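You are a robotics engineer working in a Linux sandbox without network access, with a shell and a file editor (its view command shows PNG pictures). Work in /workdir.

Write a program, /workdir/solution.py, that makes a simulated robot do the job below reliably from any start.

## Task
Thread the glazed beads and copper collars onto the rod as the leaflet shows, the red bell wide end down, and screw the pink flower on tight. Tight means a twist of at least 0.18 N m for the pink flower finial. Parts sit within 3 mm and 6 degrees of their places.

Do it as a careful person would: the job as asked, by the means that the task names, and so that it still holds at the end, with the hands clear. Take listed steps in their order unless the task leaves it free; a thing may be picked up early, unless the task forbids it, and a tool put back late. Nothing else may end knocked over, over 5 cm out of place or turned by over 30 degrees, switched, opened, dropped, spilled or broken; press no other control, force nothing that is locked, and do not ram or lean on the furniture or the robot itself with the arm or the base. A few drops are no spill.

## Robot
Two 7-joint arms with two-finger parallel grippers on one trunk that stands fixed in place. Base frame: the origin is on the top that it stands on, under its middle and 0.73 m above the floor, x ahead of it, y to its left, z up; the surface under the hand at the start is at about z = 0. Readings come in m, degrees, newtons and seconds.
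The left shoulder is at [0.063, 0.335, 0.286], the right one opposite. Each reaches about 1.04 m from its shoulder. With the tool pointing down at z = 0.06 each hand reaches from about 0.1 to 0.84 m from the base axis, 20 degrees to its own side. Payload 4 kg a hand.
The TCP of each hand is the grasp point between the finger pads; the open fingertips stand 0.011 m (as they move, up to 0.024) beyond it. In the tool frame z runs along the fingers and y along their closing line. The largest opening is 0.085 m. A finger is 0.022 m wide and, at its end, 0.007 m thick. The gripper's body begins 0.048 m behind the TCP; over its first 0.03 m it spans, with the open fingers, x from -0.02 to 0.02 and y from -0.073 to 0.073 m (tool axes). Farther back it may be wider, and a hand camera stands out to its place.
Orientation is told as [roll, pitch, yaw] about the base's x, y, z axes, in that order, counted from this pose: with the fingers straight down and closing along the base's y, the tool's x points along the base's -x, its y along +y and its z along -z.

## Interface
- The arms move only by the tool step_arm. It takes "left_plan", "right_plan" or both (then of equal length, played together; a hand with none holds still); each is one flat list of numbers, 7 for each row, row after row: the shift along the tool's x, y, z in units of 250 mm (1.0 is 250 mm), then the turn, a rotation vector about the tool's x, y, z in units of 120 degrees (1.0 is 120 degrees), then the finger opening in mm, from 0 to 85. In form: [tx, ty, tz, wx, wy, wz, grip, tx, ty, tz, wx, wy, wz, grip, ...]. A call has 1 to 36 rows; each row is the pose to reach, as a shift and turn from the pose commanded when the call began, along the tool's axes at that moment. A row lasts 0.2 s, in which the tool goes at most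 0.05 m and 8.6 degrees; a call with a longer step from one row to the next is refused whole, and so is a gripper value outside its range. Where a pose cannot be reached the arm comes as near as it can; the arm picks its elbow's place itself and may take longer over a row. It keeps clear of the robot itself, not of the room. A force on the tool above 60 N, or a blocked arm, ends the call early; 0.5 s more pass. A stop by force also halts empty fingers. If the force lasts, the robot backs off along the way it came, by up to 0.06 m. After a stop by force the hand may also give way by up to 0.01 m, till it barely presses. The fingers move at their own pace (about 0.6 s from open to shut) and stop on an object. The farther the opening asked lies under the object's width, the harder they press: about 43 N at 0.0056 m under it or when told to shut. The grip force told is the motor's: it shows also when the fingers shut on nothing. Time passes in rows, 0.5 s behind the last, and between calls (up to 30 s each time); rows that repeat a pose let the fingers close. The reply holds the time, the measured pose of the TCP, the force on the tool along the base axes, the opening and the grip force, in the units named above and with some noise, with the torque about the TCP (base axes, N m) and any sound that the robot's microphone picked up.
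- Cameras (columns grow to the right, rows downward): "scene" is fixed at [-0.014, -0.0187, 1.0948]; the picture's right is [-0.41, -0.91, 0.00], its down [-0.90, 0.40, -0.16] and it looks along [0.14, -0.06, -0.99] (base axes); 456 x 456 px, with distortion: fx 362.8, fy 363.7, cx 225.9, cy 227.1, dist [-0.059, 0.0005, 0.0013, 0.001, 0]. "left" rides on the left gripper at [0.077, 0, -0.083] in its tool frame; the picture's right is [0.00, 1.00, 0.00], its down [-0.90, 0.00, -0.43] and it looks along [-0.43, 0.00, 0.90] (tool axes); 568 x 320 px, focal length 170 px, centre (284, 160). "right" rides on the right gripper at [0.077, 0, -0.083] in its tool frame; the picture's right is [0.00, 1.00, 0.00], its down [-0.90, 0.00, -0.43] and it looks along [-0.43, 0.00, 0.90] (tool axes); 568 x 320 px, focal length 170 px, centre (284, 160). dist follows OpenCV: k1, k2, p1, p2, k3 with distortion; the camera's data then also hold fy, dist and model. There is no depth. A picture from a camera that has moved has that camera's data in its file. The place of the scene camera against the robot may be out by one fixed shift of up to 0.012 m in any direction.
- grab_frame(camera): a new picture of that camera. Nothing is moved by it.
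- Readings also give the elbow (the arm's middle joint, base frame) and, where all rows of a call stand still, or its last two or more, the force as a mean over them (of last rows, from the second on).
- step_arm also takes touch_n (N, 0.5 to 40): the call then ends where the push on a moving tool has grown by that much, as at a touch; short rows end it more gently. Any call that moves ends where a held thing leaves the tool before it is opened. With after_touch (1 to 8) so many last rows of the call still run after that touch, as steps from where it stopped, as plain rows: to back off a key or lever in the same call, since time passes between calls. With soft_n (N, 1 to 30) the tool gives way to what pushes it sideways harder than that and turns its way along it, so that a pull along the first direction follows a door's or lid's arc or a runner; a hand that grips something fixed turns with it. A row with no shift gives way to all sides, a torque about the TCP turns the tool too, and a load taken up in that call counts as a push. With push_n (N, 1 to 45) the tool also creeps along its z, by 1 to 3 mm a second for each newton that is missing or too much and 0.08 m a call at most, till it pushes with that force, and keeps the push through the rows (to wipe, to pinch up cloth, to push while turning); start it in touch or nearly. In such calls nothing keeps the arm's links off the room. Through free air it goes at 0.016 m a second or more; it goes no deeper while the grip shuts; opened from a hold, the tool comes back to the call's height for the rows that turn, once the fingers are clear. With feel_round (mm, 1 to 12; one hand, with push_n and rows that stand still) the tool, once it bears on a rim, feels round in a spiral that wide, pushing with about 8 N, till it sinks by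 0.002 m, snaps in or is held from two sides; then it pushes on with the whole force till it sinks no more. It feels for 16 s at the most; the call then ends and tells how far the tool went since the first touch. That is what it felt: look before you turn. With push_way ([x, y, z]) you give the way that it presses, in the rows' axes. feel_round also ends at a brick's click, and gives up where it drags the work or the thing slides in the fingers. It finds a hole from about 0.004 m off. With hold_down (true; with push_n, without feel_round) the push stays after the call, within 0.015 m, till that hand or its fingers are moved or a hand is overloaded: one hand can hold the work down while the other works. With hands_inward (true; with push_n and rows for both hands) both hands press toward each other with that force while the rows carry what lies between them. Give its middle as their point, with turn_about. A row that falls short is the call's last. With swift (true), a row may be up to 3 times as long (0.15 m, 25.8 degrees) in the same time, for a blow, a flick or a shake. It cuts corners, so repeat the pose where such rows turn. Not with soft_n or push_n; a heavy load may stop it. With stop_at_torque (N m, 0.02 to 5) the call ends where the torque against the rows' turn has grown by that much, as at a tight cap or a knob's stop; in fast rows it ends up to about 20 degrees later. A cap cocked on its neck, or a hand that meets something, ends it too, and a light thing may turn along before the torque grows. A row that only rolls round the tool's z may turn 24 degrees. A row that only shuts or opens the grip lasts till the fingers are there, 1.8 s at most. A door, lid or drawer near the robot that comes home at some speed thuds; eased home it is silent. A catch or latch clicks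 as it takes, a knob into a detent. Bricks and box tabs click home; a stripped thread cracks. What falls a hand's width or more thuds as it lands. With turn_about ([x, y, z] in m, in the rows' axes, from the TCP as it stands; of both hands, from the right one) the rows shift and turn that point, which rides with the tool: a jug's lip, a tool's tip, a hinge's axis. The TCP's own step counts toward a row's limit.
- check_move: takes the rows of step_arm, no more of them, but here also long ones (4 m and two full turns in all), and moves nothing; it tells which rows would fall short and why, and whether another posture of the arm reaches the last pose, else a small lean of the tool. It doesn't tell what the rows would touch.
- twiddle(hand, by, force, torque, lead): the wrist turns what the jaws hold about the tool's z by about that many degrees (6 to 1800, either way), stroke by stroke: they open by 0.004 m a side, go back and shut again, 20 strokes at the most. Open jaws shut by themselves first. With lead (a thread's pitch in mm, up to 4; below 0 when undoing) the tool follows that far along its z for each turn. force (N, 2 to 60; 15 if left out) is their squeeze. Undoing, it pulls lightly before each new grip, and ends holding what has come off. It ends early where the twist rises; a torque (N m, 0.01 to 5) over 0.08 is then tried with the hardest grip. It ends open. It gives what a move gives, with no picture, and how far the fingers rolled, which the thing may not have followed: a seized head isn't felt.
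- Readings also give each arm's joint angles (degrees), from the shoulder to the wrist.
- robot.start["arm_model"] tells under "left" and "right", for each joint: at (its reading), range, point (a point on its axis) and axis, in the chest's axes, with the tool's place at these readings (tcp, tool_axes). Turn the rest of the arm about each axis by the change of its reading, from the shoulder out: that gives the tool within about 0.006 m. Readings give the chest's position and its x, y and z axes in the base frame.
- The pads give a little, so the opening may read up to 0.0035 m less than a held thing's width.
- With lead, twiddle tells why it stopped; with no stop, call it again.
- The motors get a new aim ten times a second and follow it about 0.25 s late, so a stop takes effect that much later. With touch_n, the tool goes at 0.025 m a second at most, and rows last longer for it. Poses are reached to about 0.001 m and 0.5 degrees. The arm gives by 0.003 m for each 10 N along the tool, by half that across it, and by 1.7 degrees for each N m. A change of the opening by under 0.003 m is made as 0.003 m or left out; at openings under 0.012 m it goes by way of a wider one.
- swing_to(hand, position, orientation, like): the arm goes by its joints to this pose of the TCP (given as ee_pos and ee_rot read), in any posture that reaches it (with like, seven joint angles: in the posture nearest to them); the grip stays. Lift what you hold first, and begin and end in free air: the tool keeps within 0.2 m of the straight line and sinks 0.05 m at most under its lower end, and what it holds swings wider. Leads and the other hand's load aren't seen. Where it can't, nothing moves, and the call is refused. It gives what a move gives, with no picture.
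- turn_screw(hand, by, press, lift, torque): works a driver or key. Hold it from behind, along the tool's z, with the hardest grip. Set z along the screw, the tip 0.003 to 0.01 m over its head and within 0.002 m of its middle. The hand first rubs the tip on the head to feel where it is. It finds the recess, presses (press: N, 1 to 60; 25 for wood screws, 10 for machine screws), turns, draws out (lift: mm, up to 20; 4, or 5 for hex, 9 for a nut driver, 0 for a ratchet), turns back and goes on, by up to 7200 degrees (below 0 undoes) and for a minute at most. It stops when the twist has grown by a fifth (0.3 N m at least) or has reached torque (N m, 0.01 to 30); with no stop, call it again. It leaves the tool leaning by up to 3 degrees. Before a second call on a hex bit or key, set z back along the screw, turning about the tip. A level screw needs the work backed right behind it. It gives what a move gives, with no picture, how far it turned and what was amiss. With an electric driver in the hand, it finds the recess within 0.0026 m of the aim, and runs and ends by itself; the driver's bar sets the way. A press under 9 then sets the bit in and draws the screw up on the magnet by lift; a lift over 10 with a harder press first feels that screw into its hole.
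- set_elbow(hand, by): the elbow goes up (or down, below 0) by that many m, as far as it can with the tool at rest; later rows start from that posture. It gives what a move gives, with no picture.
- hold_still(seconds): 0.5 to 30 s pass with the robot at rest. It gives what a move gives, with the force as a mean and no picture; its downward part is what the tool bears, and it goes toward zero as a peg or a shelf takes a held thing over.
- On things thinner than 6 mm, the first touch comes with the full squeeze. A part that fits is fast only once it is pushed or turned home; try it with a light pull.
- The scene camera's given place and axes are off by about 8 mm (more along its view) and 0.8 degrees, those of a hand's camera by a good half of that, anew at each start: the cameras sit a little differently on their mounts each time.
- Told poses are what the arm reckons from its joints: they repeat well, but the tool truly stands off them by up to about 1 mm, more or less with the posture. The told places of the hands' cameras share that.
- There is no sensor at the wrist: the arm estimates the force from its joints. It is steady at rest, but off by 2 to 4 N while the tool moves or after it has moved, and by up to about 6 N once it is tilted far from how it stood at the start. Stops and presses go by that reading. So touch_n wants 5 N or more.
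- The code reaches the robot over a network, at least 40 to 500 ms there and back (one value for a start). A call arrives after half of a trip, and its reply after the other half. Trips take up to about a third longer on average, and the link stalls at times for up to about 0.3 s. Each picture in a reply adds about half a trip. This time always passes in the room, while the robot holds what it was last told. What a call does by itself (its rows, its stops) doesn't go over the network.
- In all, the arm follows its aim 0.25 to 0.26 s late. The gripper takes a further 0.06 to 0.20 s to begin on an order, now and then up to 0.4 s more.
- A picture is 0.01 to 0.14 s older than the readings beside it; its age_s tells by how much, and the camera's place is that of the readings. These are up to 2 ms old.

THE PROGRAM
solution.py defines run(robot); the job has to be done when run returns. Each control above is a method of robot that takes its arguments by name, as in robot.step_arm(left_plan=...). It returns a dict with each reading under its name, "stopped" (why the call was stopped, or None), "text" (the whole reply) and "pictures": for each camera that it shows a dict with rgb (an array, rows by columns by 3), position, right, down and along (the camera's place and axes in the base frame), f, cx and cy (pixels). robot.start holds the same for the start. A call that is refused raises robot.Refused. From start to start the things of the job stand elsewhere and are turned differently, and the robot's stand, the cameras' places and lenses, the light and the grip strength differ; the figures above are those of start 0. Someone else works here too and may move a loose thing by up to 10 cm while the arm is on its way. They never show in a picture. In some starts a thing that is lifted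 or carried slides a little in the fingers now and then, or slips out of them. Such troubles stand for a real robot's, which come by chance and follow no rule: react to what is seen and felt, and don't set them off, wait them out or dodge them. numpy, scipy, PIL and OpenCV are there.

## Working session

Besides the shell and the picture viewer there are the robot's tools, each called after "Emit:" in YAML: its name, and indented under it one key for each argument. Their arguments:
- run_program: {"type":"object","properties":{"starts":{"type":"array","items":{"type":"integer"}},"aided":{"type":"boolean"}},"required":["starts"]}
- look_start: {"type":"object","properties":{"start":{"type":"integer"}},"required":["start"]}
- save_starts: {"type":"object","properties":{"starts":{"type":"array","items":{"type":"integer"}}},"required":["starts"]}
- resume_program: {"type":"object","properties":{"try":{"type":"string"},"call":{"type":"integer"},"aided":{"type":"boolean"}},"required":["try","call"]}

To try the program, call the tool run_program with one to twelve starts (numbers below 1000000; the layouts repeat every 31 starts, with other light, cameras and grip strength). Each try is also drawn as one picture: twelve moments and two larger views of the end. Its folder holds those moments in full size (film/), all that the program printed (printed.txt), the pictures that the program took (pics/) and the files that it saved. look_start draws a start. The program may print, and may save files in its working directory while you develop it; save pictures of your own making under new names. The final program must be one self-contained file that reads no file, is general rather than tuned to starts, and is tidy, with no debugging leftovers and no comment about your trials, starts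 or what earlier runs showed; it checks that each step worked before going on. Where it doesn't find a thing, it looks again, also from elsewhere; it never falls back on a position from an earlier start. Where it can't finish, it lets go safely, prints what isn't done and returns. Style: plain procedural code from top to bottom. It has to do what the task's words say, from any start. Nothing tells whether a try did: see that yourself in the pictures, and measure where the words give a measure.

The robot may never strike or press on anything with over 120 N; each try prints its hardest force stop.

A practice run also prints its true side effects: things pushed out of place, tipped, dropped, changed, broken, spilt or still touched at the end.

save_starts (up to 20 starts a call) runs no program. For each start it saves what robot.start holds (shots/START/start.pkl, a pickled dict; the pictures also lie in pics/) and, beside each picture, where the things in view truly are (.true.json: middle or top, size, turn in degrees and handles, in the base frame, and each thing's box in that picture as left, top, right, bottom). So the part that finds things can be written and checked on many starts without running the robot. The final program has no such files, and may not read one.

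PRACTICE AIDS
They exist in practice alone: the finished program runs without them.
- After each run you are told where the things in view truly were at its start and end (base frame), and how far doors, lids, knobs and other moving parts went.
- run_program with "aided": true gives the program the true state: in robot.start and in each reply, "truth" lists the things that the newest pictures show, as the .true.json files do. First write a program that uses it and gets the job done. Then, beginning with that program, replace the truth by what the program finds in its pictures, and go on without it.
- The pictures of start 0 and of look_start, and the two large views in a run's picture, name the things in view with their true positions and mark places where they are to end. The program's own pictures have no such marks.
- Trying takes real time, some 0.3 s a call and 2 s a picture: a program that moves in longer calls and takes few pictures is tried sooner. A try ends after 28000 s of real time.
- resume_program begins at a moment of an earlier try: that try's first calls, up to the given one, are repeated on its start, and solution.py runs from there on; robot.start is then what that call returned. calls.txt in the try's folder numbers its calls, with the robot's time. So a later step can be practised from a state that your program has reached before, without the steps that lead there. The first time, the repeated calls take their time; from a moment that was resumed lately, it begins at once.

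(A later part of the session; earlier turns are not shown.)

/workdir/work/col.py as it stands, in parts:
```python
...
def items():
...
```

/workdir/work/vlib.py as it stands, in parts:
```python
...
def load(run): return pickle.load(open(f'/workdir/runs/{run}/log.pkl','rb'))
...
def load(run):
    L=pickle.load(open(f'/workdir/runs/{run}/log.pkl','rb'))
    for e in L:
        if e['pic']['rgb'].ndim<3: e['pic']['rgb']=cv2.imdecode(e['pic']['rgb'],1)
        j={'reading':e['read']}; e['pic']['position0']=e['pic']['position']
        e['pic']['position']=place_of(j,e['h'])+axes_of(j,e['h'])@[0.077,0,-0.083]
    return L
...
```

```bash
cd /workdir; ls runs | tail -14; for d in runs/020_*; do echo $d; grep -i -A1 "twiddle" $d/printed.txt | cut -c1-260 | head -12; done | head -120
```

```text
018_start2
019_start2
020_start62
020_start78
020_start80
020_start81
020_start83
020_start84
020_start85
020_start86
020_start88
020_start89
020_start90
020_start91
runs/020_start62
770 twiddle 900.0 [0.07, -0.22, 0.28] | l [0.3113, -0.195, 0.2701] [-0.4, -0.8, 0.3] 0.0736 [ 46  46 -45  54  31  89 157]  
830 twiddle 720.0 [-0.17, -0.01, 0.19] | l [0.3109, -0.1951, 0.2672] [0.1, 0.5, 0.5] 0.0736 [ 46  46 -46  55  32  88 156]  
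899 twiddle 572.0 [0.02, -0.15, 0.12] | l [0.3105, -0.1945, 0.2663] [-0.2, -0.6, 0.5] 0.0728 [ 57  40 -15  56  10  83  19] it turns too hard, or the strokes slip, at about 0.39 N m 
912 twiddle 17.0 [-0.12, -0.1, 0.13] | l [0.3107, -0.1941, 0.2668] [0.1, 0.9, 1.2] 0.0744 [ 55  41 -21  56  14  84  42] the twist at the wrist rose to the torque asked for 
924 twiddle 1.0 [-0.1, -0.14, -0.02] | l [0.311, -0.1942, 0.267] [-0.1, 0.6, 0.8] 0.0705 [ 53  41 -24  56  16  84  55] the twist at the wrist rose to the torque asked for 
933 over az 40 lean 35->35 askew 0 cost 0.5 | l [0.3535, -0.158, 0.36] [1.6, 0.0, 0.8] 0.0671 [ 40  37  -1  53 -33  93 -82]  
runs/020_start78
650 twiddle 910.0 [0.22, 0.14, 0.36] | l [0.293, 0.1382, 0.2699] [0.1, 0.0, 0.0] 0.0701 [ 17   3 -22 110   1  66 149]  
711 twiddle 720.0 [0.26, 0.03, 0.12] | l [0.2935, 0.1379, 0.2666] [-0.5, 0.0, -0.9] 0.0701 [ 14   3 -25 111   1  65 149]  
780 twiddle 565.0 [0.44, -0.08, 0.2] | l [0.2933, 0.138, 0.265] [-0.7, -2.1, -0.8] 0.0701 [ 20   3 -19 111   1  66  -5] the twist at the wrist rose to the torque asked for 
795 twiddle 31.0 [0.34, -0.05, 0.28] | l [0.2935, 0.1384, 0.2649] [0.3, -1.3, -0.3] 0.0713 [ 20   3 -20 111   1  65   2] the twist at the wrist rose to the torque asked for 
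800 over az 50 lean 35->35 askew 0 cost 0.5 | l [0.3305, 0.1824, 0.3598] [-1.4, -1.0, 0.4] 0.0673 [  1  11   0  94 -26  96 -49]  
runs/020_start80
711 twiddle 900.0 [0.13, 0.16, 0.0] | l [0.3092, -0.1949, 0.2701] [0.8, -0.5, 0.3] 0.0732 [ 46  45 -45  55  31  88 157]  
772 twiddle 720.0 [0.01, 0.3, -0.08] | l [0.3097, -0.1951, 0.2682] [1.3, 0.2, 1.1] 0.0713 [ 45  46 -47  55  32  88 156]  
840 twiddle 572.0 [0.16, 0.0, -0.01] | l [0.3096, -0.1949, 0.2669] [-0.6, 0.2, -0.2] 0.0704 [ 55  40 -18  56  12  84  31] the twist at the wrist rose to the torque asked for 
856 twiddle 36.0 [0.16, -0.14, 0.08] | l [0.3096, -0.1948, 0.2669] [-1.3, -0.4, 0.0] 0.0716 [ 55  41 -19  55  12  84  33] the twist at the wrist rose to the torque asked for 
864 over az 40 lean 35->35 askew 0 cost 0.5 | l [0.3531, -0.1597, 0.3597] [-1.4, 0.4, 0.4] 0.0676 [ 40  37  -1  53 -34  93 -82]  
runs/020_start81
721 twiddle 820.0 [-0.22, 0.06, -0.26] | r [0.2794, -0.0808, 0.2702] [-0.7, 1.0, -1.4] 0.0701 [  40    5   -8  107    0   66 -148]  
782 twiddle 720.0 [-0.36, 0.03, -0.23] | r [0.2794, -0.0821, 0.2673] [-1.8, 2.7, -0.2] 0.0701 [  38    6  -10  107    1   66 -150]  
853 twiddle 705.0 [-0.49, 0.05, -0.12] | r [0.2797, -0.082, 0.2662] [-0.6, 2.8, -2.0] 0.0701 [  37    6  -11  107    0   66 -134]  
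874 twiddle 1.0 [-0.33, 0.25, -0.14] | r [0.2783, -0.0821, 0.2665] [-0.7, 2.5, -1.9] 0.0712 [ 22   7 -28 107   3  66  40] the twist at the wrist rose to the torque asked for 
886 twiddle 1.0 [-0.3, 0.14, -0.02] | r [0.2777, -0.0825, 0.2667] [-0.7, 1.9, -1.6] 0.0701 [ 22   7 -28 107   3  66  36] the twist at the wrist rose to the torque asked for 
897 over az 40 lean 35->35 askew 0 cost 0.5 | l [0.3235, -0.0461, 0.3597] [-0.9, 1.7, 2.7] 0.052 [ 32  23   0  77 -33  90 -70]  
runs/020_start83
666 twiddle 910.0 [-0.2, 0.04, -0.05] | l [0.2942, 0.1379, 0.2705] [0.4, 2.3, -0.2] 0.0703 [ 17   2 -22 111   1  65 149]  
727 twiddle 720.0 [-0.22, 0.05, 0.01] | l [0.2938, 0.138, 0.2691] [0.6, 1.9, -0.1] 0.0703 [ 15   3 -24 110   1  66 149]  
800 twiddle 552.0 [-0.44, 0.01, -0.01] | l [0.2937, 0.1377, 0.2667] [0.0, 2.4, -0.3] 0.07 [ 19   3 -20 111   1  66  23] the twist at the wrist rose to the torque asked for 
811 twiddle 1.0 [-0.14, 0.18, -0.04] | l [0.2937, 0.1377, 0.2668] [0.4, 1.5, 0.5] 0.0713 [ 19   3 -21 111   1  66  26] the twist at the wrist rose to the torque asked for 
817 over az 50 lean 35->35 askew 0 cost 0.5 | l [0.3296, 0.1814, 0.3599] [0.4, 1.7, 1.0] 0.0673 [  2  11   0  94 -27  96 -49]  
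runs/020_start84
895 twiddle 980.0 [-0.22, 0.22, -0.01] | l [0.3101, -0.0949, 0.2697] [1.9, 1.2, -0.2] 0.0699 [ 26  39 -63  77  35  82 172]  
956 twiddle 720.0 [-0.16, 0.09, 0.01] | l [0.3108, -0.0946, 0.2674] [0.6, 1.1, 1.5] 0.0699 [ 26  40 -63  77  35  83 172]  
1022 twiddle 552.0 [-0.36, 0.22, -0.08] | l [0.3101, -0.0948, 0.266] [1.1, 2.3, 1.0] 0.0703 [ 45  28 -22  78  11  75  23] the twist at the wrist rose to the torque asked for 
1038 twiddle 40.0 [-0.08, 0.07, -0.11] | l [0.3099, -0.0948, 0.2658] [0.5, 0.6, 1.2] 0.0703 [ 44  29 -24  78  11  75  28] the twist at the wrist rose to the torque asked for 
1046 over az 40 lean 35->35 askew 0 cost 0.5 | l [0.353, -0.0577, 0.36] [2.1, 1.9, -0.1] 0.0676 [ 31  27  -1  70 -32  92 -71]  
runs/020_start85
752 twiddle 830.0 [0.34, 0.03, -0.06] | r [0.3099, -0.0947, 0.2706] [0.4, -0.5, 0.0] 0.0736 [  40    7   -1  105    0   66 -152]  
813 twiddle 720.0 [0.35, -0.22, -0.04] | r [0.3099, -0.094, 0.2679] [-0.7, -1.8, 1.4] 0.0736 [  38    7   -4  105    0   66 -153]  
884 twiddle 623.0 [0.12, -0.2, 0.14] | r [0.3102, -0.0944, 0.2663] [-0.9, -0.2, 0.7] 0.0725 [ 28   7 -15 106   1  65 -50] it turns too hard, or the strokes slip, at about 0.35 N m 
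896 twiddle 12.0 [0.22, 0.1, 0.06] | r [0.31, -0.0944, 0.2665] [-0.3, -0.7, 0.4] 0.0747 [ 29   7 -14 106   1  65 -61] the twist at the wrist rose to the torque asked for 
909 twiddle 1.0 [0.19, -0.22, -0.14] | r [0.3098, -0.0941, 0.2668] [-0.7, -0.6, 0.7] 0.0731 [ 31   7 -12 106   0  65 -83] the twist at the wrist rose to the torque asked for 
920 over az 40 lean 35->35 askew 0 cost 0.5 | l [0.3546, -0.0578, 0.3596] [0.8, 0.9, 0.4] 0.052 [ 31  28  -1  69 -32  92 -71]  
runs/020_start86
681 twiddle 830.0 [-0.13, -0.02, 0.04] | r [0.3102, -0.0948, 0.2727] [0.8, 0.9, -0.2] 0.0748 [  41    7   -2  105    0   67 -154]  
742 twiddle 720.0 [0.16, -0.19, 0.02] | r [0.3106, -0.0949, 0.2698] [0.7, 0.5, 0.1] 0.076 [  38    7   -5  105    0   66 -154]  
812 twiddle 650.0 [0.05, -0.14, 0.12] | r [0.31, -0.0952, 0.2671] [1.5, 0.7, -0.1] 0.0748 [ 32   8 -11 105   2  66 -93] the twist at the wrist rose to the torque asked for 
824 twiddle 1.0 [-0.05, -0.09, 0.08] | r [0.3101, -0.0952, 0.2669] [1.3, 1.3, -0.6] 0.0748 [  33    8  -10  105    2   66 -101] the twist at the wrist rose to the torque asked for 
836 over az 40 lean 35->35 askew 0 cost 0.5 | l [0.3541, -0.0587, 0.3602] [1.8, -0.5, -0.8] 0.0604 [ 31  28  -1  69 -32  93 -71]  
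runs/020_start88
759 twiddle 910.0 [-0.19, 0.05, 0.06] | l [0.2919, 0.1384, 0.2702] [0.1, 0.4, 0.5] 0.072 [ 19   2 -21 111   1  66 149]  
818 twiddle 720.0 [-0.05, 0.01, -0.08] | l [0.293, 0.1383, 0.2687] [0.5, 0.5, 0.4] 0.0713 [ 16   2 -24 111   1  65 150]  
890 twiddle 602.0 [-0.02, -0.18, -0.03] | l [0.2927, 0.1381, 0.2661] [-0.6, 0.6, 0.3] 0.0704 [ 19   3 -21 111   1  66  32]  
902 twiddle 1.0 [-0.2, -0.09, -0.07] | l [0.2925, 0.1383, 0.2663] [-0.2, 1.6, -0.1] 0.072 [ 19   3 -21 111   1  66  34] the twist at the wrist rose to the torque asked for 
914 twiddle 1.0 [0.12, -0.07, 0.03] | l [0.2925, 0.1384, 0.2664] [-0.1, -0.4, 0.0] 0.0704 [ 19   3 -21 111   1  66  37] the twist at the wrist rose to the torque asked for 
921 over az 50 lean 35->35 askew 0 cost 0.5 | l [0.3289, 0.1818, 0.3601] [0.1, 0.3, -0.2] 0.0671 [  2  10   1  94 -27  96 -49]  
runs/020_start89
649 twiddle 1000.0 [-0.05, -0.04, 0.11] | l [0.2098, -0.0952, 0.2707] [-1.2, 1.0, -0.6] 0.0744 [ 29  39 -74  86  38  82 175]  
710 twiddle 720.0 [0.09, -0.08, -0.05] | l [0.2098, -0.0946, 0.2682] [-0.7, 0.1, -1.3] 0.0747 [ 29  40 -76  86  40  83 174]  
768 twiddle 469.0 [0.13, -0.14, -0.12] | l [0.2098, -0.0947, 0.2672] [-1.2, -0.7, -0.4] 0.0736 [ 31  35 -65  86  32  78 143] it turns too hard, or the strokes slip, at about 0.39 N m 
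780 twiddle 1.0 [-0.26, 0.0, -0.07] | l [0.2098, -0.0946, 0.2671] [-1.4, 1.2, -0.5] 0.0747 [ 31  35 -65  86  32  78 144] the twist at the wrist rose to the torque asked for 
792 twiddle 1.0 [-0.03, -0.24, -0.11] | l [0.2097, -0.0943, 0.267] [-1.8, 1.2, -0.6] 0.0724 [ 31  35 -65  86  32  78 144] the twist at the wrist rose to the torque asked for 
805 over az 30 lean 35->35 askew 0 cost 0.5 | l [0.2588, -0.067, 0.3594] [-1.2, 0.7, -0.9] 0.0676 [ 39  22  -2  78 -32  91 -68]  
runs/020_start90
709 twiddle 810.0 [-0.38, -0.09, 0.08] | r [0.2099, -0.0952, 0.2689] [0.6, 1.3, -0.2] 0.0749 [  33    0  -23  114    0   66 -146]  
768 twiddle 720.0 [-0.16, -0.1, 0.12] | r [0.2101, -0.0944, 0.2675] [0.4, -0.1, -0.4] 0.0749 [  29    0  -26  114    0   66 -146]  
840 twiddle 670.0 [-0.34, -0.12, 0.11] | r [0.2104, -0.0954, 0.2652] [0.5, 0.7, -0.5] 0.0749 [ 27   0 -28 114   0  65 -77] the twist at the wrist rose to the torque asked for 
849 twiddle 60.0 [-0.37, -0.13, 0.12] | r [0.2106, -0.0957, 0.2652] [0.0, 1.1, -1.0] 0.0749 [  27    0  -28  114    0   65 -137]  
870 twiddle 1.0 [-0.19, -0.05, 0.03] | r [0.2105, -0.0955, 0.2659] [0.3, 0.6, -3.0] 0.0731 [ 27   0 -28 114  -1  65  31] the twist at the wrist rose to the torque asked for 
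882 twiddle 1.0 [-0.31, 0.03, -0.01] | r [0.2105, -0.0954, 0.2657] [0.2, 0.7, -1.2] 0.0706 [ 27   0 -28 114   0  65  29] the twist at the wrist rose to the torque asked for 
894 over az 30 lean 35->35 askew 0 cost 0.5 | l [0.2603, -0.0662, 0.3598] [-0.8, 1.4, 1.5] 0.0608 [ 40  22  -1  78 -32  91 -68]  
runs/020_start91
762 twiddle 980.0 [-0.43, 0.27, 0.08] | l [0.3102, -0.0957, 0.2691] [0.9, 0.9, 0.5] 0.0748 [ 27  40 -63  76  36  84 172]  
823 twiddle 720.0 [-0.28, 0.31, -0.09] | l [0.3099, -0.0948, 0.2669] [0.9, 0.4, 0.3] 0.0748 [ 26  40 -63  77  36  83 172]  
879 twiddle 513.0 [-0.39, 0.39, 0.14] | l [0.3101, -0.0951, 0.2652] [1.7, 0.8, 0.8] 0.0751 [ 28  37 -57  78  31  80 148] the twist at the wrist rose to the torque asked for 
894 twiddle 22.0 [-0.24, 0.18, 0.06] | l [0.3101, -0.0952, 0.2649] [0.4, 0.9, 0.9] 0.0704 [ 26  39 -62  78  35  82 168] the twist at the wrist rose to the torque asked for 
909 over az 40 lean 35->35 askew 0 cost 0.5 | l [0.3543, -0.0596, 0.3597] [1.9, 1.1, 0.6] 0.0672 [ 31  28  -1  69 -32  92 -71]  
```

```bash
cd /workdir; cat work/devwrap.py | head -80; cat work/rep.sh
```

```text
# ======== development wrapper
import pickle, sys, time, traceback
LOG = []
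np.set_printoptions(precision=4, suppress=True, linewidth=200)
def _say(job, hand, *a):
    r = job['reading']; print('%.0f' % r['clock'], *a, '|', hand[0], r[hand+'_ee_pos'], r[hand+'_force'], r[hand+'_width'], np.int32(r[hand+'_joint angles']), str(r['stopped'] or '')[:70], r.get('heard') or '')
def look(job, hand):
    r = job['robot'].grab_frame(camera=hand)
    f = sys._getframe(1)
    while f.f_code.co_name.startswith('<'): f = f.f_back
    rd = {k: v for k, v in job['reading'].items() if k not in ('pictures', 'truth', 'text')}
    tag = f.f_code.co_name
    LOG.append(dict(h=hand, tag=tag, pic=r['pictures'][hand], truth=r.get('truth', []), read=rd, kind=ORDER[min(job['done'], 10)],
                    state=pickle.loads(pickle.dumps({k: job.get(k) for k in ('held', 'done', 'mount', 'base', 'parts')}))))
    job['truth'] = r.get('truth', [])
    if tag != 'look_round': _say(job, hand, 'pic', len(LOG) - 1, tag)
    return view_of(job, hand, r['pictures'][hand])
def _true(job, kind, at):
    c = [o for o in job.get('truth', []) if {'flower': 'finial'}.get(kind, kind) in o['name'].split() and 'jar' not in o['name']]
    return min(c, key=lambda o: np.linalg.norm((np.array(o['centre']) - at)[:2]) + 0.3 * abs(o['centre'][2] - at[2])) if c else None
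def _wrap(name, after):
    f = globals()[name]
    def g(job, *a, **k):
        t = time.process_time(); r = f(job, *a, **k); after(job, r, a, k, time.process_time() - t); return r
    globals()[name] = g
def _tip(job, r, a, k, t):
    b = _true(job, 'base', r); h = job['held']; mid = foot_of(job) + SIZE[h['kind']][1] / 2 * UP; o = _true(job, h['kind'], mid)
    if b and o:
        A = job['axes'][h['hand']]; B = np.array([unit(A[:, 0] * [1, 1, 0]), A[:, 1], UP])
        e1 = B @ ((r - b['centre']) * [1, 1, 0]); e2 = B @ (mid - o['centre'])
        print('   ERR', h['kind'], h['hand'], 'rod', (1000 * e1[:2]).round(1), 'held', (1000 * e2).round(1), 'net', (1000 * (e1 - e2)[:2]).round(1), 'tilt', o['tilt'])
    else: print('   tip', r)
_wrap('find_tip', _tip)
_wrap('survey', lambda job, r, a, k, t: print('SURVEY %.0f cpu %.0f pic %d' % (job['reading']['clock'], t, len(LOG)), 'base', job['base']['at'][:2], [(p['kind'], *p['at'].round(3).tolist(), *([] if stands(p) else [p['up'].round(1).tolist()])) for p in job['parts']]))
_wrap('come_over', lambda job, r, a, k, t: _say(job, r['hand'], 'over az %d lean %d->%d askew %d cost %.1f' % (r['azimuth'], np.degrees(np.arcsin(-r['axes'][2, 0])), r['lean'], r['askew'], r['cost'])))
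_wrap('move', lambda job, r, a, k, t: None if r else _say(job, a[0], '  short of', np.array(a[1][-1]), k, 'foot %.4f top %.4f' % (foot_of(job)[2], stack_top(job)) if job['held'] else ''))
_wrap('swing', lambda job, r, a, k, t: None if r else _say(job, a[0], '  swing failed', a[1]))
_wrap('see_held', lambda job, r, a, k, t: print('   held slid %.1f match %.2f' % (1000 * r[1], r[0]['match'])))
_wrap('is_on_stack', lambda job, r, a, k, t: print('STACK', ORDER[job['done']], r, (lambda o: o and (o['centre'], o['tilt']))(_true(job, ORDER[job['done']], next_on_stack(job)['at']))))
_wrap('look_closer', lambda view, r, a, k, t: print('   seen', r['kind'], r['at'], r['up'], 'match %.2f' % r['match']))
COUNT = {}
def _guard(name, most):
    f = globals()[name]
    def g(job, *a, **k):
        COUNT[name, job['done']] = COUNT.get((name, job['done']), 0) + 1
        if COUNT[name, job['done']] > most: raise SystemError('XXX too many ' + name)
        return f(job, *a, **k)
    globals()[name] = g
_guard('take', 9); _guard('recover', 4)
_run = run
def run(robot):
    tw = robot.twiddle
    def twiddle(**k):
        r = tw(**k); _say({'reading': r}, k['hand'], 'twiddle', r.get('fingers rolled'), r[k['hand'] + '_torque']); return r
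    class R:
        def __getattr__(s, n): return twiddle if n == 'twiddle' else getattr(robot, n)
    try: _run(R())
    except Exception: print(traceback.format_exc())
    finally:
        for e in LOG: e['pic'] = dict(e['pic'], rgb=cv2.imencode('.png', np.asarray(e['pic']['rgb']))[1])
        pickle.dump(LOG, open('log.pkl', 'wb'))
        print('.' * 2600)
cd /workdir
for d in runs/$1_*; do echo "== $d"; grep -h "^step\|Traceback\|Error\|Not done\|clearing\|totem is\|XXX" $d/printed.txt | cut -c1-150; done
grep -h "ERR" runs/$1_*/printed.txt | python -c "
import sys,re,numpy as np
np.set_printoptions(precision=1,suppress=True)
R=[(l.split()[1],[float(x) for x in re.findall(r'-?\d+\.?\d*',l)],l) for l in sys.stdin]
for f in (0,1):
  A=np.array([r[1] for r in R if (r[0]=='flower')==f]); print('flower' if f else 'beads',len(A),'rod2 held3 net2 tilt',A.mean(0),A.std(0)) if len(A) else 0
for r in R:
  if max(map(abs,r[1][4:7]))>2.2 or r[1][7]>3: print(r[2].rstrip())
"
```

```bash
cd /workdir; ls runs/020_start90; python - <<'E'
import pickle,glob
for d in sorted(glob.glob('runs/020_*')):
    L=pickle.load(open(d+'/log.pkl','rb'))
    out=[]
    for e in (L[0],L[-2],L[-1]):
        b=[o for o in e['truth'] if 'base' in o['name']]
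        out.append({k:v for k,v in b[0].items() if k in('centre','turn','yaw','tilt')} if b else None)
    print(d,out)
print([o for o in L[-1]['truth']])
E
```

```text
calls.txt
film
film.png
log.pkl
pics
printed.txt
solution.py
runs/020_start62 [None, {'centre': [0.31, -0.195, 0.128], 'yaw': -90.0, 'tilt': 0}, {'centre': [0.31, -0.195, 0.128], 'yaw': -90.0, 'tilt': 0}]
runs/020_start78 [None, {'centre': [0.293, 0.138, 0.128], 'yaw': -135.0, 'tilt': 0}, {'centre': [0.293, 0.139, 0.128], 'yaw': -136.0, 'tilt': 0}]
runs/020_start80 [None, {'centre': [0.31, -0.195, 0.128], 'yaw': -90.0, 'tilt': 0}, {'centre': [0.31, -0.195, 0.128], 'yaw': -90.0, 'tilt': 0}]
runs/020_start81 [None, {'centre': [0.279, -0.081, 0.128], 'yaw': 135.0, 'tilt': 0}, {'centre': [0.277, -0.083, 0.128], 'yaw': 124.0, 'tilt': 0}]
runs/020_start83 [None, {'centre': [0.293, 0.138, 0.128], 'yaw': -135.0, 'tilt': 0}, {'centre': [0.293, 0.138, 0.128], 'yaw': -136.0, 'tilt': 0}]
runs/020_start84 [None, {'centre': [0.31, -0.095, 0.128], 'yaw': -90.0, 'tilt': 0}, {'centre': [0.31, -0.094, 0.128], 'yaw': -99.0, 'tilt': 0}]
runs/020_start85 [None, {'centre': [0.31, -0.095, 0.128], 'yaw': -90.0, 'tilt': 0}, {'centre': [0.31, -0.095, 0.128], 'yaw': -90.0, 'tilt': 0}]
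runs/020_start86 [None, {'centre': [0.31, -0.095, 0.128], 'yaw': -90.0, 'tilt': 0}, {'centre': [0.31, -0.095, 0.128], 'yaw': -90.0, 'tilt': 0}]
runs/020_start88 [None, {'centre': [0.293, 0.138, 0.128], 'yaw': -135.0, 'tilt': 0}, {'centre': [0.293, 0.138, 0.128], 'yaw': -135.0, 'tilt': 0}]
runs/020_start89 [None, {'centre': [0.21, -0.095, 0.128], 'yaw': -90.0, 'tilt': 0}, {'centre': [0.21, -0.095, 0.128], 'yaw': -90.0, 'tilt': 0}]
runs/020_start90 [None, {'centre': [0.21, -0.095, 0.128], 'yaw': -90.0, 'tilt': 0}, {'centre': [0.21, -0.096, 0.128], 'yaw': -91.0, 'tilt': 0}]
runs/020_start91 [None, {'centre': [0.31, -0.095, 0.128], 'yaw': -90.0, 'tilt': 0}, {'centre': [0.31, -0.095, 0.128], 'yaw': -90.0, 'tilt': 0}]
[{'name': 'blue fluted bead', 'centre': [0.31, -0.096, 0.046], 'size': [0.056, 0.056, 0.028], 'yaw': 5.0, 'tilt': 0, 'foot_top_z': [0.032, 0.06]}, {'name': 'copper collar', 'centre': [0.31, -0.096, 0.13], 'size': [0.021, 0.021, 0.011], 'yaw': 64.0, 'tilt': 0, 'foot_top_z': [0.125, 0.136]}, {'name': 'yellow round bead', 'centre': [0.311, -0.096, 0.09], 'size': [0.048, 0.048, 0.038], 'yaw': 154.0, 'tilt': 0, 'foot_top_z': [0.071, 0.109]}, {'name': 'green flat bead', 'centre': [0.31, -0.096, 0.117], 'size': [0.056, 0.056, 0.016], 'yaw': 19.0, 'tilt': 0, 'foot_top_z': [0.109, 0.125]}, {'name': 'red bell bead', 'centre': [0.309, -0.096, 0.15], 'size': [0.052, 0.052, 0.028], 'yaw': 158.0, 'tilt': 0, 'foot_top_z': [0.136, 0.164]}, {'name': 'white grooved bead', 'centre': [0.31, -0.095, 0.176], 'size': [0.042, 0.042, 0.024], 'yaw': -56.0, 'tilt': 0, 'foot_top_z': [0.164, 0.188]}, {'name': 'copper collar', 'centre': [0.31, -0.095, 0.193], 'size': [0.021, 0.021, 0.011], 'yaw': 8.0, 'tilt': 0, 'foot_top_z': [0.188, 0.199]}, {'name': 'purple barrel bead', 'centre': [0.31, -0.096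, 0.212], 'size': [0.044, 0.044, 0.026], 'yaw': -99.0, 'tilt': 0, 'foot_top_z': [0.199, 0.225]}, {'name': 'orange small bead', 'centre': [0.31, -0.095, 0.233], 'size': [0.036, 0.036, 0.018], 'yaw': 140.0, 'tilt': 0, 'foot_top_z': [0.224, 0.242]}, {'name': 'pink flower finial', 'centre': [0.31, -0.095, 0.255], 'size': [0.051, 0.051, 0.026], 'yaw': 171.0, 'tilt': 0, 'foot_top_z': [0.242, 0.268]}, {'name': 'totem base', 'centre': [0.31, -0.095, 0.128], 'size': [0.18, 0.18, 0.256], 'yaw': -90.0, 'tilt': 0, 'foot_top_z': [0.0, 0.256]}, {'name': 'totem leaflet', 'centre': [0.607, 0.161, 0.133], 'size': [0.42, 0.193, 0.265], 'yaw': -89.0, 'tilt': 0, 'foot_top_z': [0.0, 0.265]}, {'name': 'glaze jar', 'centre': [0.63, -0.195, 0.053], 'size': [0.086, 0.086, 0.105], 'yaw': -76.0, 'tilt': 0, 'foot_top_z': [0.0, 0.105]}]
```

```bash
cd /workdir; python - <<'E'
import pickle,glob,re,os
for d in sorted(glob.glob('runs/0*')):
    if not os.path.exists(d+'/printed.txt'): continue
    P=open(d+'/printed.txt').read()
    tw=[l for l in P.splitlines() if 'twiddle' in l]
    if not tw: continue
    S=open(d+'/solution.py').read()
    m=re.search(r'TWIST *= *([\d.]+)',S)
    ys=[]
    try:
        L=pickle.load(open(d+'/log.pkl','rb'))
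        for e in L:
            b=[o for o in e.get('truth',[]) if 'base' in o['name']]
            if b: ys.append(b[0]['yaw'])
    except Exception as ex: pass
    def short(l):
        r=re.search(r'twiddle (\S+)',l).group(1)
        return r+('T' if 'twist' in l else 'H' if 'too hard' in l else '')+(''.join(re.findall(r'about ([\d.]+)',l)))
    print(d[5:],m and m.group(1),(ys[0],ys[-1]) if ys else None,[short(l) for l in tw])
E
```

```text
007_start0 None (-90.0, -90.0) ['1010.0', '710.0']
007_start16 None (-135.0, -135.0) ['970.0', '720.0']
007_start19 None (135.0, 135.0) ['980.0', '710.0']
007_start2 None (-135.0, -135.0) ['970.0', '720.0']
007_start21 None (-135.0, -135.0) ['970.0', '720.0']
007_start28 None (-90.0, -90.0) ['970.0', '720.0']
014_start1 0.45 (-90.0, -91.0) ['840.0', '720.0', '641.0T', '1.0T']
014_start11 0.45 (135.0, 134.0) ['820.0', '720.0', '681.0T', '1.0T']
014_start25 0.45 (-135.0, -137.0) ['910.0', '720.0', '600.0T', '1.0T']
014_start3 0.45 (-90.0, -104.0) ['980.0', '720.0', '524.0T', '37.0T']
016_start10 0.45 (-90.0, -91.0) ['980.0', '720.0', '499.0H0.34', '41.0T', '1.0T']
016_start12 0.45 (-90.0, -91.0) ['830.0', '720.0', '649.0H0.41', '37.0T', '0.0T']
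016_start13 0.45 (-90.0, -102.0) ['960.0', '720.0', '584.0T', '1.0T']
016_start14 0.45 (-90.0, -90.0) ['980.0', '720.0', '500.0T', '1.0T']
016_start17 0.45 (-90.0, -91.0) ['830.0', '720.0', '720.0', '720.0', '360.0', '0.0', '0.0', '0.0', '110.0', '900.0', '900.0', '900.0', '561.0', '528.0', '920.0', '900.0', '830.0', '720.0', '720.0', '540.0', '0.0', '0.0', '0.0', '0.0']
016_start4 0.45 (-135.0, -136.0) ['910.0', '720.0', '600.0T', '1.0T']
016_start5 0.45 (-90.0, -92.0) ['960.0', '720.0', '553.0T', '36.0T']
016_start6 0.45 (-90.0, -106.0) ['980.0', '720.0', '540.0', '20.0T', '1.0T']
016_start7 0.45 (-135.0, -135.0) ['910.0', '720.0', '573.0T', '1.0T']
016_start8 0.45 (-90.0, -91.0) ['830.0', '720.0', '663.0T', '1.0T']
016_start9 0.45 (-90.0, -94.0) ['980.0', '720.0', '547.0T', '22.0T']
019_start2 0.45 (-135.0, -135.0) ['910.0', '720.0', '603.0T', '1.0T']
020_start62 0.45 (-90.0, -90.0) ['900.0', '720.0', '572.0H0.39', '17.0T', '1.0T']
020_start78 0.45 (-135.0, -136.0) ['910.0', '720.0', '565.0T', '31.0T']
020_start80 0.45 (-90.0, -90.0) ['900.0', '720.0', '572.0T', '36.0T']
020_start81 0.45 (135.0, 124.0) ['820.0', '720.0', '705.0', '1.0T', '1.0T']
020_start83 0.45 (-135.0, -136.0) ['910.0', '720.0', '552.0T', '1.0T']
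020_start84 0.45 (-90.0, -99.0) ['980.0', '720.0', '552.0T', '40.0T']
020_start85 0.45 (-90.0, -90.0) ['830.0', '720.0', '623.0H0.35', '12.0T', '1.0T']
020_start86 0.45 (-90.0, -90.0) ['830.0', '720.0', '650.0T', '1.0T']
020_start88 0.45 (-135.0, -135.0) ['910.0', '720.0', '602.0', '1.0T', '1.0T']
020_start89 0.45 (-90.0, -90.0) ['1000.0', '720.0', '469.0H0.39', '1.0T', '1.0T']
020_start90 0.45 (-90.0, -91.0) ['810.0', '720.0', '670.0T', '60.0', '1.0T', '1.0T']
020_start91 0.45 (-90.0, -90.0) ['980.0', '720.0', '513.0T', '22.0T']
```

```bash
cd /workdir; tail -15 runs/020_start81/calls.txt | cut -c1-300; grep -n "twiddle" runs/020_start81/calls.txt | cut -c1-400; ls work
```

```text
339 659.4 s step_arm
340 659.4 s grab_frame
341 721.2 s twiddle
342 782.1 s twiddle
343 853.4 s twiddle
344 874.5 s twiddle
345 886.4 s twiddle
346 887.5 s step_arm
347 892.0 s swing_to
348 896.8 s swing_to
349 896.8 s check_move
350 898.0 s step_arm
351 898.1 s grab_frame
352 898.9 s step_arm
353 903.7 s swing_to
341:341 721.2 s twiddle
342:342 782.1 s twiddle
343:343 853.4 s twiddle
344:344 874.5 s twiddle
345:345 886.4 s twiddle
a.png
aided_build.py
aided_task.py
allt.pkl
b.png
build.sh
cal0.py
cal1.py
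cal2.py
cal3.py
col.pkl
col.py
det.py
devwrap.py
dump.py
e1.py
e2.py
e2e.py
ed.py
evalplan.py
hand.py
hard0.pkl
hard1.pkl
hv.py
j.pkl
job15.pkl
lay.png
lay.py
lf.py
lib0.py
mapm.py
mast.py
mc.py
mc0.txt
mc1.txt
mc2.py
mc3.py
mont.py
mounts.pkl
mounts2.pkl
moves.py
mp.py
o1.txt
o2.txt
ov.py
pad.py
pc.py
pp.sh
prof.py
prof2.py
q.py
rect.py
rep.sh
scenes0.png
scenes1.png
scenes2.png
scramble.py
see.py
sf.py
sl.pkl
sl.py
sl2.py
src_016
src_old
sv.py
t.py
t15.py
t15b.py
t15c.py
truthjob.py
vconst.py
vlib.py
```

```bash
cd /workdir; ls runs | tr '\n' ' '; for d in runs/00[89]_* runs/01[0-3]_* runs/007_start0; do echo "== $d"; grep -i "twid\|torque\|twist" $d/printed.txt | cut -c1-330 | head -24; done
```

```text
003_start0 004_start0 005_start0 006_start0 006_start16 006_start19 006_start21 006_start27 006_start28 007_start0 007_start16 007_start19 007_start2 007_start21 007_start28 008_start0 009_start0 010_start0 011_start0 012_start0 013_start0 014_start1 014_start11 014_start25 014_start3 015_start11 016_start10 016_start12 016_start13 016_start14 016_start15 016_start17 016_start4 016_start5 016_start6 016_start7 016_start8 016_start9 017_start2 017_start20 018_start2 019_start2 020_start62 020_start78 020_start80 020_start81 020_start83 020_start84 020_start85 020_start86 020_start88 020_start89 020_start90 020_start91 == runs/008_start0
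695.5 484.0 5 [0.29, 0.01, 0.11] the twist at the wrist rose to the torque asked for 0.0732 57.2
left_torque: [0.29, 0.01, 0.11]
== runs/009_start0
== runs/010_start0
== runs/011_start0
0.35 90 709.8 28.0 2 the twist at the wrist rose to the torque asked for  [0.3098, -0.1949, 0.2675] [(21, [0.31, -0.195, 0.255]), (-90, [0.31, -0.195, 0.128])]
0.35 90 722.2 1.0 2 the twist at the wrist rose to the torque asked for  [0.3098, -0.1949, 0.2676] [(14, [0.31, -0.195, 0.255]), (-90, [0.31, -0.195, 0.128])]
0.4 60 734.6 1.0 2 the twist at the wrist rose to the torque asked for  [0.3099, -0.1949, 0.2677] [(6, [0.31, -0.195, 0.255]), (-90, [0.31, -0.195, 0.128])]
0.4 60 747.0 1.0 2 the twist at the wrist rose to the torque asked for  [0.31, -0.1948, 0.2681] [(-3, [0.31, -0.195, 0.255]), (-90, [0.31, -0.195, 0.128])]
0.45 60 759.4 1.0 2 the twist at the wrist rose to the torque asked for  [0.31, -0.1948, 0.2681] [(-9, [0.31, -0.195, 0.255]), (-90, [0.31, -0.195, 0.128])]
0.45 40 771.7 1.0 2 the twist at the wrist rose to the torque asked for  [0.3098, -0.1948, 0.2682] [(-14, [0.31, -0.195, 0.255]), (-90, [0.31, -0.195, 0.128])]
0.5 40 784.3 1.0 2 the twist at the wrist rose to the torque asked for  [0.3097, -0.1943, 0.2685] [(-22, [0.31, -0.194, 0.255]), (-91, [0.31, -0.194, 0.128])]
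0.6 40 798.1 16.0 2 the twist at the wrist rose to the torque asked for  [0.3101, -0.1945, 0.2682] [(-42, [0.309, -0.193, 0.255]), (-93, [0.309, -0.193, 0.128])]
== runs/012_start0
== runs/013_start0
== runs/007_start0
580 twiddle 1010.0 6 [0.08, 0.06, 0.11] | left [0.3096, -0.1946, 0.2704] [0.3, -0.3, 0.1] 0.074 [ 45  47 -49  54  33  90 166] None 
640 twiddle 710.0 5 [0.07, -0.09, 0.14] | left [0.3098, -0.1949, 0.2685] [-0.9, 0.0, 0.4] 0.0736 [ 45  46 -47  55  32  88 157] None 
```

```bash
cd /workdir; for d in runs/00[89]_* runs/01[0-3]_*; do echo "== $d"; cat $d/solution.py | tail -25 | cut -c1-220; echo --; grep -v '^\.\.\.' $d/printed.txt | cut -c1-260 | head -40; done | head -260
```

```text
== runs/008_start0
def tr(robot,hand):
    T=robot.grab_frame(camera=hand)['truth']
    return [(o['name'][:6],o['centre'],o['yaw']) for o in T if 'base' in o['name'] or 'pink' in o['name']]
def run(robot):
    hand='left'
    for k in range(3):
        r=robot.twiddle(hand=hand,by=1500,force=20,torque=0.25,lead=1.25)
        print(r['clock'],r.get('fingers rolled'),r.get('strokes'),r[hand+'_torque'],r['stopped'],r[hand+'_width'],r[hand+'_joint angles'][6]); print(tr(robot,hand))
        if r['stopped']: break
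    print(r['text'][:400])
    def go(a,g,**k):
        r=robot.step_arm(**{hand+'_plan':[0,0,0,0,0,a/120,g,0,0,0,0,0,a/120,g,0,0,0,0,0,a/120,g]},**k)
        print(a,r[hand+'_torque'][2],r[hand+'_ee_rot'][2],r[hand+'_width'],r['stopped'],[(x[2]) for x in tr(robot,hand)])
    go(0,70); go(0,20); go(0,20)
    for k in range(8): go(1,20)
    for k in range(14): go(-1,20)
--
695.5 484.0 5 [0.29, 0.01, 0.11] the twist at the wrist rose to the torque asked for 0.0732 57.2
[('pink f', [0.31, -0.195, 0.255], 56.0), ('totem ', [0.31, -0.195, 0.128], -90.0)]
clock: 695.5
left_ee_pos: [0.3097, -0.1947, 0.2674]
left_ee_rot: [-0.2, -0.8, 48.5]
left_force: [0.6, -1.0, 0.2]
left_mean force: [0.54, -0.82, 0.22]
left_torque: [0.29, 0.01, 0.11]
left_width: 0.0732
left_grasp_force: 0.0
left_joint angles: [54.5, 42.0, -24.1, 55.4, 16.6, 85.7, 57.2]
left_elbow: [0.227, 0.1061, 0.6001]
right_ee_pos: [0.1999, -0.5799, 0.4193]
right_ee_rot: [0.1, 5.1, 120.2]
right_
0 0.09 48.5 0.0704 None [56.0, -90.0]
0 0.11 48.5 0.0504 None [56.0, -90.0]
0 0.04 48.5 0.0504 None [56.0, -90.0]
1 0.25 47.8 0.0504 None [55.0, -90.0]
1 0.33 46.6 0.0504 None [54.0, -90.0]
1 0.39 45.7 0.0504 None [53.0, -90.0]
1 0.37 44.6 0.0504 None [52.0, -90.0]
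1 0.36 43.8 0.0504 None [51.0, -90.0]
1 0.33 42.6 0.0504 None [50.0, -90.0]
1 0.36 41.8 0.0504 None [49.0, -90.0]
1 0.32 40.7 0.0504 None [48.0, -90.0]
-1 -0.06 40.9 0.0504 None [48.0, -90.0]
-1 -0.1 42.2 0.0504 None [50.0, -90.0]
-1 -0.05 43.0 0.0504 None [51.0, -90.0]
-1 -0.15 44.0 0.0504 None [52.0, -90.0]
-1 -0.12 45.0 0.0504 None [53.0, -90.0]
-1 -0.11 45.9 0.0504 None [54.0, -90.0]
-1 -0.05 47.0 0.0504 None [55.0, -90.0]
-1 -0.11 48.0 0.0504 None [56.0, -90.0]
-1 -0.02 49.0 0.0504 None [57.0, -90.0]
-1 0.02 49.9 0.0504 None [58.0, -90.0]
-1 -0.08 51.3 0.0504 None [59.0, -90.0]
-1 -0.08 52.2 0.0504 None [60.0, -90.0]
-1 -0.05 53.1 0.0504 None [61.0, -90.0]
-1 -0.04 53.9 0.0504 None [62.0, -90.0]
== runs/009_start0
def tr(robot,hand):
    T=robot.grab_frame(camera=hand)['truth']
    return [(o['name'][:6],o['centre'],o['yaw']) for o in T if 'base' in o['name'] or 'pink' in o['name']]
def run(robot):
    hand='left'
    def go(a,g,**k):
        r=robot.step_arm(**{hand+'_plan':[0,0,0,0,0,a/120,g,0,0,0,0,0,a/120,g,0,0,0,0,0,a/120,g]},**k)
        print(a,r[hand+'_torque'][2],r[hand+'_ee_rot'][2],r['stopped'] or '',r.get('heard',''),[(x[2]) for x in tr(robot,hand)])
    go(0,70); go(0,20); go(0,20)
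    for k in range(10): go(-8,20)
    for k in range(30): go(8,20)
--
0 0.1 48.5   [56.0, -90.0]
0 0.12 48.5   [56.0, -90.0]
0 0.14 48.5   [56.0, -90.0]
-8 0.01 56.1   [63.0, -90.0]
-8 -0.09 64.2   [71.0, -90.0]
-8 -0.01 72.1   [79.0, -90.0]
-8 0.01 80.2   [87.0, -90.0]
-8 0.1 88.1   [95.0, -90.0]
-8 -0.02 96.2   [103.0, -90.0]
-8 0.2 104.1   [111.0, -90.0]
-8 0.1 112.3   [120.0, -90.0]
-8 0.0 120.3   [128.0, -90.0]
-8 0.01 128.4   [136.0, -90.0]
8 0.13 120.6   [128.0, -90.0]
8 0.07 112.4   [120.0, -90.0]
8 0.18 104.4   [112.0, -90.0]
8 0.06 96.5   [104.0, -90.0]
8 0.01 88.5   [96.0, -90.0]
8 0.04 80.7   [89.0, -90.0]
8 0.09 72.5   [81.0, -90.0]
8 0.12 64.7   [73.0, -90.0]
8 0.14 56.5   [65.0, -90.0]
8 0.17 48.7   [57.0, -90.0]
8 0.12 40.7   [49.0, -90.0]
8 0.19 32.8   [41.0, -90.0]
8 0.27 24.8   [34.0, -90.0]
8 0.35 16.8   [26.0, -90.0]
8 0.25 9.0   [19.0, -90.0]
8 -0.12 0.4   [19.0, -90.0]
8 0.35 -7.1   [15.0, -90.0]
8 0.32 -15.2   [6.0, -90.0]
8 0.26 -22.9   [-1.0, -90.0]
8 0.36 -30.9   [-9.0, -90.0]
8 0.49 -38.9   [-17.0, -90.0]
8 0.61 -47.0   [-25.0, -91.0]
8 0.31 -55.1   [-33.0, -92.0]
8 0.57 -63.0   [-41.0, -93.0]
8 0.29 -71.0   [-48.0, -97.0]
8 0.81 -78.4   [-55.0, -104.0]
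8 0.53 -86.6   [-62.0, -111.0]
== runs/010_start0
import numpy as np
def tr(robot,hand):
    T=robot.grab_frame(camera=hand)['truth']
    return [int(o['yaw']) for o in T if 'base' in o['name'] or 'pink' in o['name']]
def run(robot):
    hand='left'
    def go(a,g,**k):
        r=robot.step_arm(**{hand+'_plan':[0,0,0,0,0,a/120,g,0,0,0,0,0,a/120,g,0,0,0,0,0,a/120,g]},**k)
        t=np.mean([robot.hold_still(seconds=0.5)[hand+'_torque'][2] for _ in range(3)])
        print('%d:%.2f/%.2f%s'%(a,r[hand+'_torque'][2],t,tr(robot,hand)),r['stopped'] or '',r.get('heard',''),end=';')
    go(0,70); go(2,70); go(2,70); go(-2,70); go(-2,70); go(0,20); go(0,20)
    for k in range(14): go(4,20)
    go(0,70);go(0,20)
    robot.hold_still(seconds=20)
    for k in range(22): go(-4,20)
--
0:0.10/0.10[56, -90]  ;2:0.10/0.10[56, -90]  ;2:0.13/0.12[56, -90]  ;-2:0.11/0.11[56, -90]  ;-2:0.12/0.13[56, -90]  ;0:0.16/0.13[55, -90]  ;0:0.07/0.08[56, -90]  ;4:0.17/0.18[52, -90]  ;4:0.26/0.25[48, -90]  ;4:0.38/0.14[44, -90]  ;4:0.25/0.11[40, -90]  ;4:0.2
== runs/011_start0
import numpy as np
def tr(robot,hand):
    T=robot.grab_frame(camera=hand)['truth']
    return [(int(o['yaw']),o['centre']) for o in T if 'base' in o['name'] or 'pink' in o['name']]
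def run(robot):
    hand='left'
    for tq,by in ((0.35,90),(0.35,90),(0.4,60),(0.4,60),(0.45,60),(0.45,40),(0.5,40),(0.6,40)):
        r=robot.twiddle(hand=hand,by=by,force=20,torque=tq,lead=1.25)
        print(tq,by,r['clock'],r.get('fingers rolled'),r.get('strokes'),(r['stopped'] or '')[:60],r.get('heard',''),r[hand+'_ee_pos'],tr(robot,hand))
--
0.35 90 709.8 28.0 2 the twist at the wrist rose to the torque asked for  [0.3098, -0.1949, 0.2675] [(21, [0.31, -0.195, 0.255]), (-90, [0.31, -0.195, 0.128])]
0.35 90 722.2 1.0 2 the twist at the wrist rose to the torque asked for  [0.3098, -0.1949, 0.2676] [(14, [0.31, -0.195, 0.255]), (-90, [0.31, -0.195, 0.128])]
0.4 60 734.6 1.0 2 the twist at the wrist rose to the torque asked for  [0.3099, -0.1949, 0.2677] [(6, [0.31, -0.195, 0.255]), (-90, [0.31, -0.195, 0.128])]
0.4 60 747.0 1.0 2 the twist at the wrist rose to the torque asked for  [0.31, -0.1948, 0.2681] [(-3, [0.31, -0.195, 0.255]), (-90, [0.31, -0.195, 0.128])]
0.45 60 759.4 1.0 2 the twist at the wrist rose to the torque asked for  [0.31, -0.1948, 0.2681] [(-9, [0.31, -0.195, 0.255]), (-90, [0.31, -0.195, 0.128])]
0.45 40 771.7 1.0 2 the twist at the wrist rose to the torque asked for  [0.3098, -0.1948, 0.2682] [(-14, [0.31, -0.195, 0.255]), (-90, [0.31, -0.195, 0.128])]
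0.5 40 784.3 1.0 2 the twist at the wrist rose to the torque asked for  [0.3097, -0.1943, 0.2685] [(-22, [0.31, -0.194, 0.255]), (-91, [0.31, -0.194, 0.128])]
0.6 40 798.1 16.0 2 the twist at the wrist rose to the torque asked for  [0.3101, -0.1945, 0.2682] [(-42, [0.309, -0.193, 0.255]), (-93, [0.309, -0.193, 0.128])]
== runs/012_start0
        if 'leaflet' in o['name']:
            a=np.radians(o['yaw']);u=(X-c[0])*np.cos(a)+(Y-c[1])*np.sin(a);v=-(X-c[0])*np.sin(a)+(Y-c[1])*np.cos(a)
            B|=(abs(u)<.213)&(abs(v)<.1)
    return ndimage.distance_transform_edt(~B)*MAP_CELL-MAP_CELL
def truth_job(things):
    job={'parts':[{'kind':kind_of(o['name']),'at':np.array(o['centre'])} for o in things if kind_of(o['name'])]}
    job['rod']=np.array([o['centre'][:2]+[0.] for o in things if 'base' in o['name']][0])
    job['room']=truth_room(things)
    return job
def run(robot):
    job={'robot':robot,'reading':robot.start}
    hand=min(HANDS,key=lambda h:robot.start[h+'_width'])
    job['opening']={h:85 for h in HANDS}; job['opening'][hand]=1000*robot.start[hand+'_width']-11
    job['axes']={h:axes_of(job,h) for h in HANDS}
    P=place_of(job,hand); A=job['axes'][hand]; rad=unit(A[:,0]*[1,1,0])
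    def state():
        T=robot.grab_frame(camera=hand)['truth']; b=[o for o in T if 'base' in o['name']]
        o=min([o for o in T if kind_of(o['name'])],key=lambda o:np.linalg.norm(o['centre']-place_of(job,hand)))
        return (np.round(1000*A.T@(o['centre']-place_of(job,hand)),0).tolist(),o['tilt'],b and (b[0]['centre'],b[0]['tilt']))
    print(state())
    for d in (0,1.5,2.5,3.5,-2.5,-3.5,5,-5):
        move(job,hand,[P+d/1000*rad]); settle(job,hand,P+d/1000*rad); F=np.array(job['reading'][hand+'_force'])
        ok=shift(job,hand,-0.04*UP,touch_n=8); r=job['reading']; dF=r[hand+'_force']-F
        print(d,ok,'%.1f'%(1000*(P[2]-place_of(job,hand)[2])),'dF %.1f %.1f'%(dF@rad,dF[2]),state())
        move(job,hand,[place_of(job,hand)*[1,1,0]+P[2]*UP],pace=0.01)
--
([-0.0, 0.0, 12.0], 0, ([0.31, -0.195, 0.128], 0))
0 True 40.2 dF 0.1 0.2 ([-0.0, 0.0, 13.0], 0, ([0.31, -0.195, 0.128], 0))
1.5 True 39.1 dF -1.2 0.8 ([0.0, -0.0, 13.0], 0, ([0.31, -0.195, 0.128], 0))
2.5 True 39.1 dF -3.7 2.4 ([0.0, -0.0, 13.0], 0, ([0.31, -0.195, 0.128], 0))
3.5 False 21.9 dF -2.4 2.2 ([-1.0, -0.0, 12.0], 0, ([0.31, -0.195, 0.128], 0))
-2.5 False 5.5 dF -1.1 0.0 ([-1.0, 0.0, 13.0], 0, ([0.31, -0.195, 0.128], 0))
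-3.5 False 5.7 dF 1.8 1.4 ([-1.0, -0.0, 12.0], 0, ([0.31, -0.195, 0.128], 0))
5 False 4.4 dF -0.5 2.3 ([-0.0, -0.0, 12.0], 1, ([0.31, -0.195, 0.128], 0))
-5 False 4.5 dF 0.7 2.5 ([-0.0, 0.0, 12.0], 0, ([0.31, -0.195, 0.128], 0))
== runs/013_start0
        if 'leaflet' in o['name']:
            a=np.radians(o['yaw']);u=(X-c[0])*np.cos(a)+(Y-c[1])*np.sin(a);v=-(X-c[0])*np.sin(a)+(Y-c[1])*np.cos(a)
            B|=(abs(u)<.213)&(abs(v)<.1)
    return ndimage.distance_transform_edt(~B)*MAP_CELL-MAP_CELL
def truth_job(things):
    job={'parts':[{'kind':kind_of(o['name']),'at':np.array(o['centre'])} for o in things if kind_of(o['name'])]}
    job['rod']=np.array([o['centre'][:2]+[0.] for o in things if 'base' in o['name']][0])
    job['room']=truth_room(things)
    return job
def run(robot):
    job={'robot':robot,'reading':robot.start}
    hand=min(HANDS,key=lambda h:robot.start[h+'_width'])
    job['opening']={h:85 for h in HANDS}; job['opening'][hand]=1000*robot.start[hand+'_width']-11
    job['axes']={h:axes_of(job,h) for h in HANDS}
    P=place_of(job,hand); A=job['axes'][hand]; rad=unit(A[:,0]*[1,1,0])
    def state():
        T=robot.grab_frame(camera=hand)['truth']; b=[o for o in T if 'base' in o['name']]
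        o=min([o for o in T if kind_of(o['name'])],key=lambda o:np.linalg.norm(o['centre']-place_of(job,hand)))
        return (np.round(1000*A.T@(o['centre']-place_of(job,hand)),0).tolist(),o['tilt'],b and (b[0]['centre'],b[0]['tilt']))
    print(state())
    for d in (0,1.5,2.5,3.5,-2.5,-3.5,5,-5):
        move(job,hand,[P+d/1000*rad]); settle(job,hand,P+d/1000*rad); F=np.array(job['reading'][hand+'_force'])
        ok=shift(job,hand,-0.04*UP,touch_n=8); r=job['reading']; dF=r[hand+'_force']-F
        print(d,ok,'%.1f'%(1000*(P[2]-place_of(job,hand)[2])),'dF %.1f %.1f'%(dF@rad,dF[2]),state())
        move(job,hand,[place_of(job,hand)*[1,1,0]+P[2]*UP],pace=0.01)
--
([7.0, -0.0, 23.0], 0, ([0.31, -0.195, 0.128], 0))
0 True 40.0 dF 0.6 1.6 ([7.0, 0.0, 23.0], 0, ([0.31, -0.195, 0.128], 0))
1.5 False 21.1 dF 0.0 0.4 ([8.0, -0.0, 23.0], 1, ([0.31, -0.195, 0.128], 0))
2.5 True 40.0 dF -3.8 3.1 ([7.0, -1.0, 23.0], 4, ([0.31, -0.195, 0.128], 0))
3.5 False 21.0 dF -3.2 1.0 ([7.0, -0.0, 23.0], 7, ([0.31, -0.195, 0.128], 0))
-2.5 True 39.4 dF 3.6 1.4 ([7.0, -0.0, 23.0], 6, ([0.31, -0.195, 0.128], 0))
-3.5 False 19.2 dF 2.5 -1.8 ([7.0, -0.0, 23.0], 2, ([0.31, -0.195, 0.128], 0))
5 False 4.1 dF -0.0 1.0 ([8.0, 0.0, 23.0], 2, ([0.31, -0.195, 0.128], 0))
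-5 False 3.7 dF 0.1 0.0 ([7.0, 1.0, 22.0], 1, ([0.31, -0.195, 0.128], 0))
```

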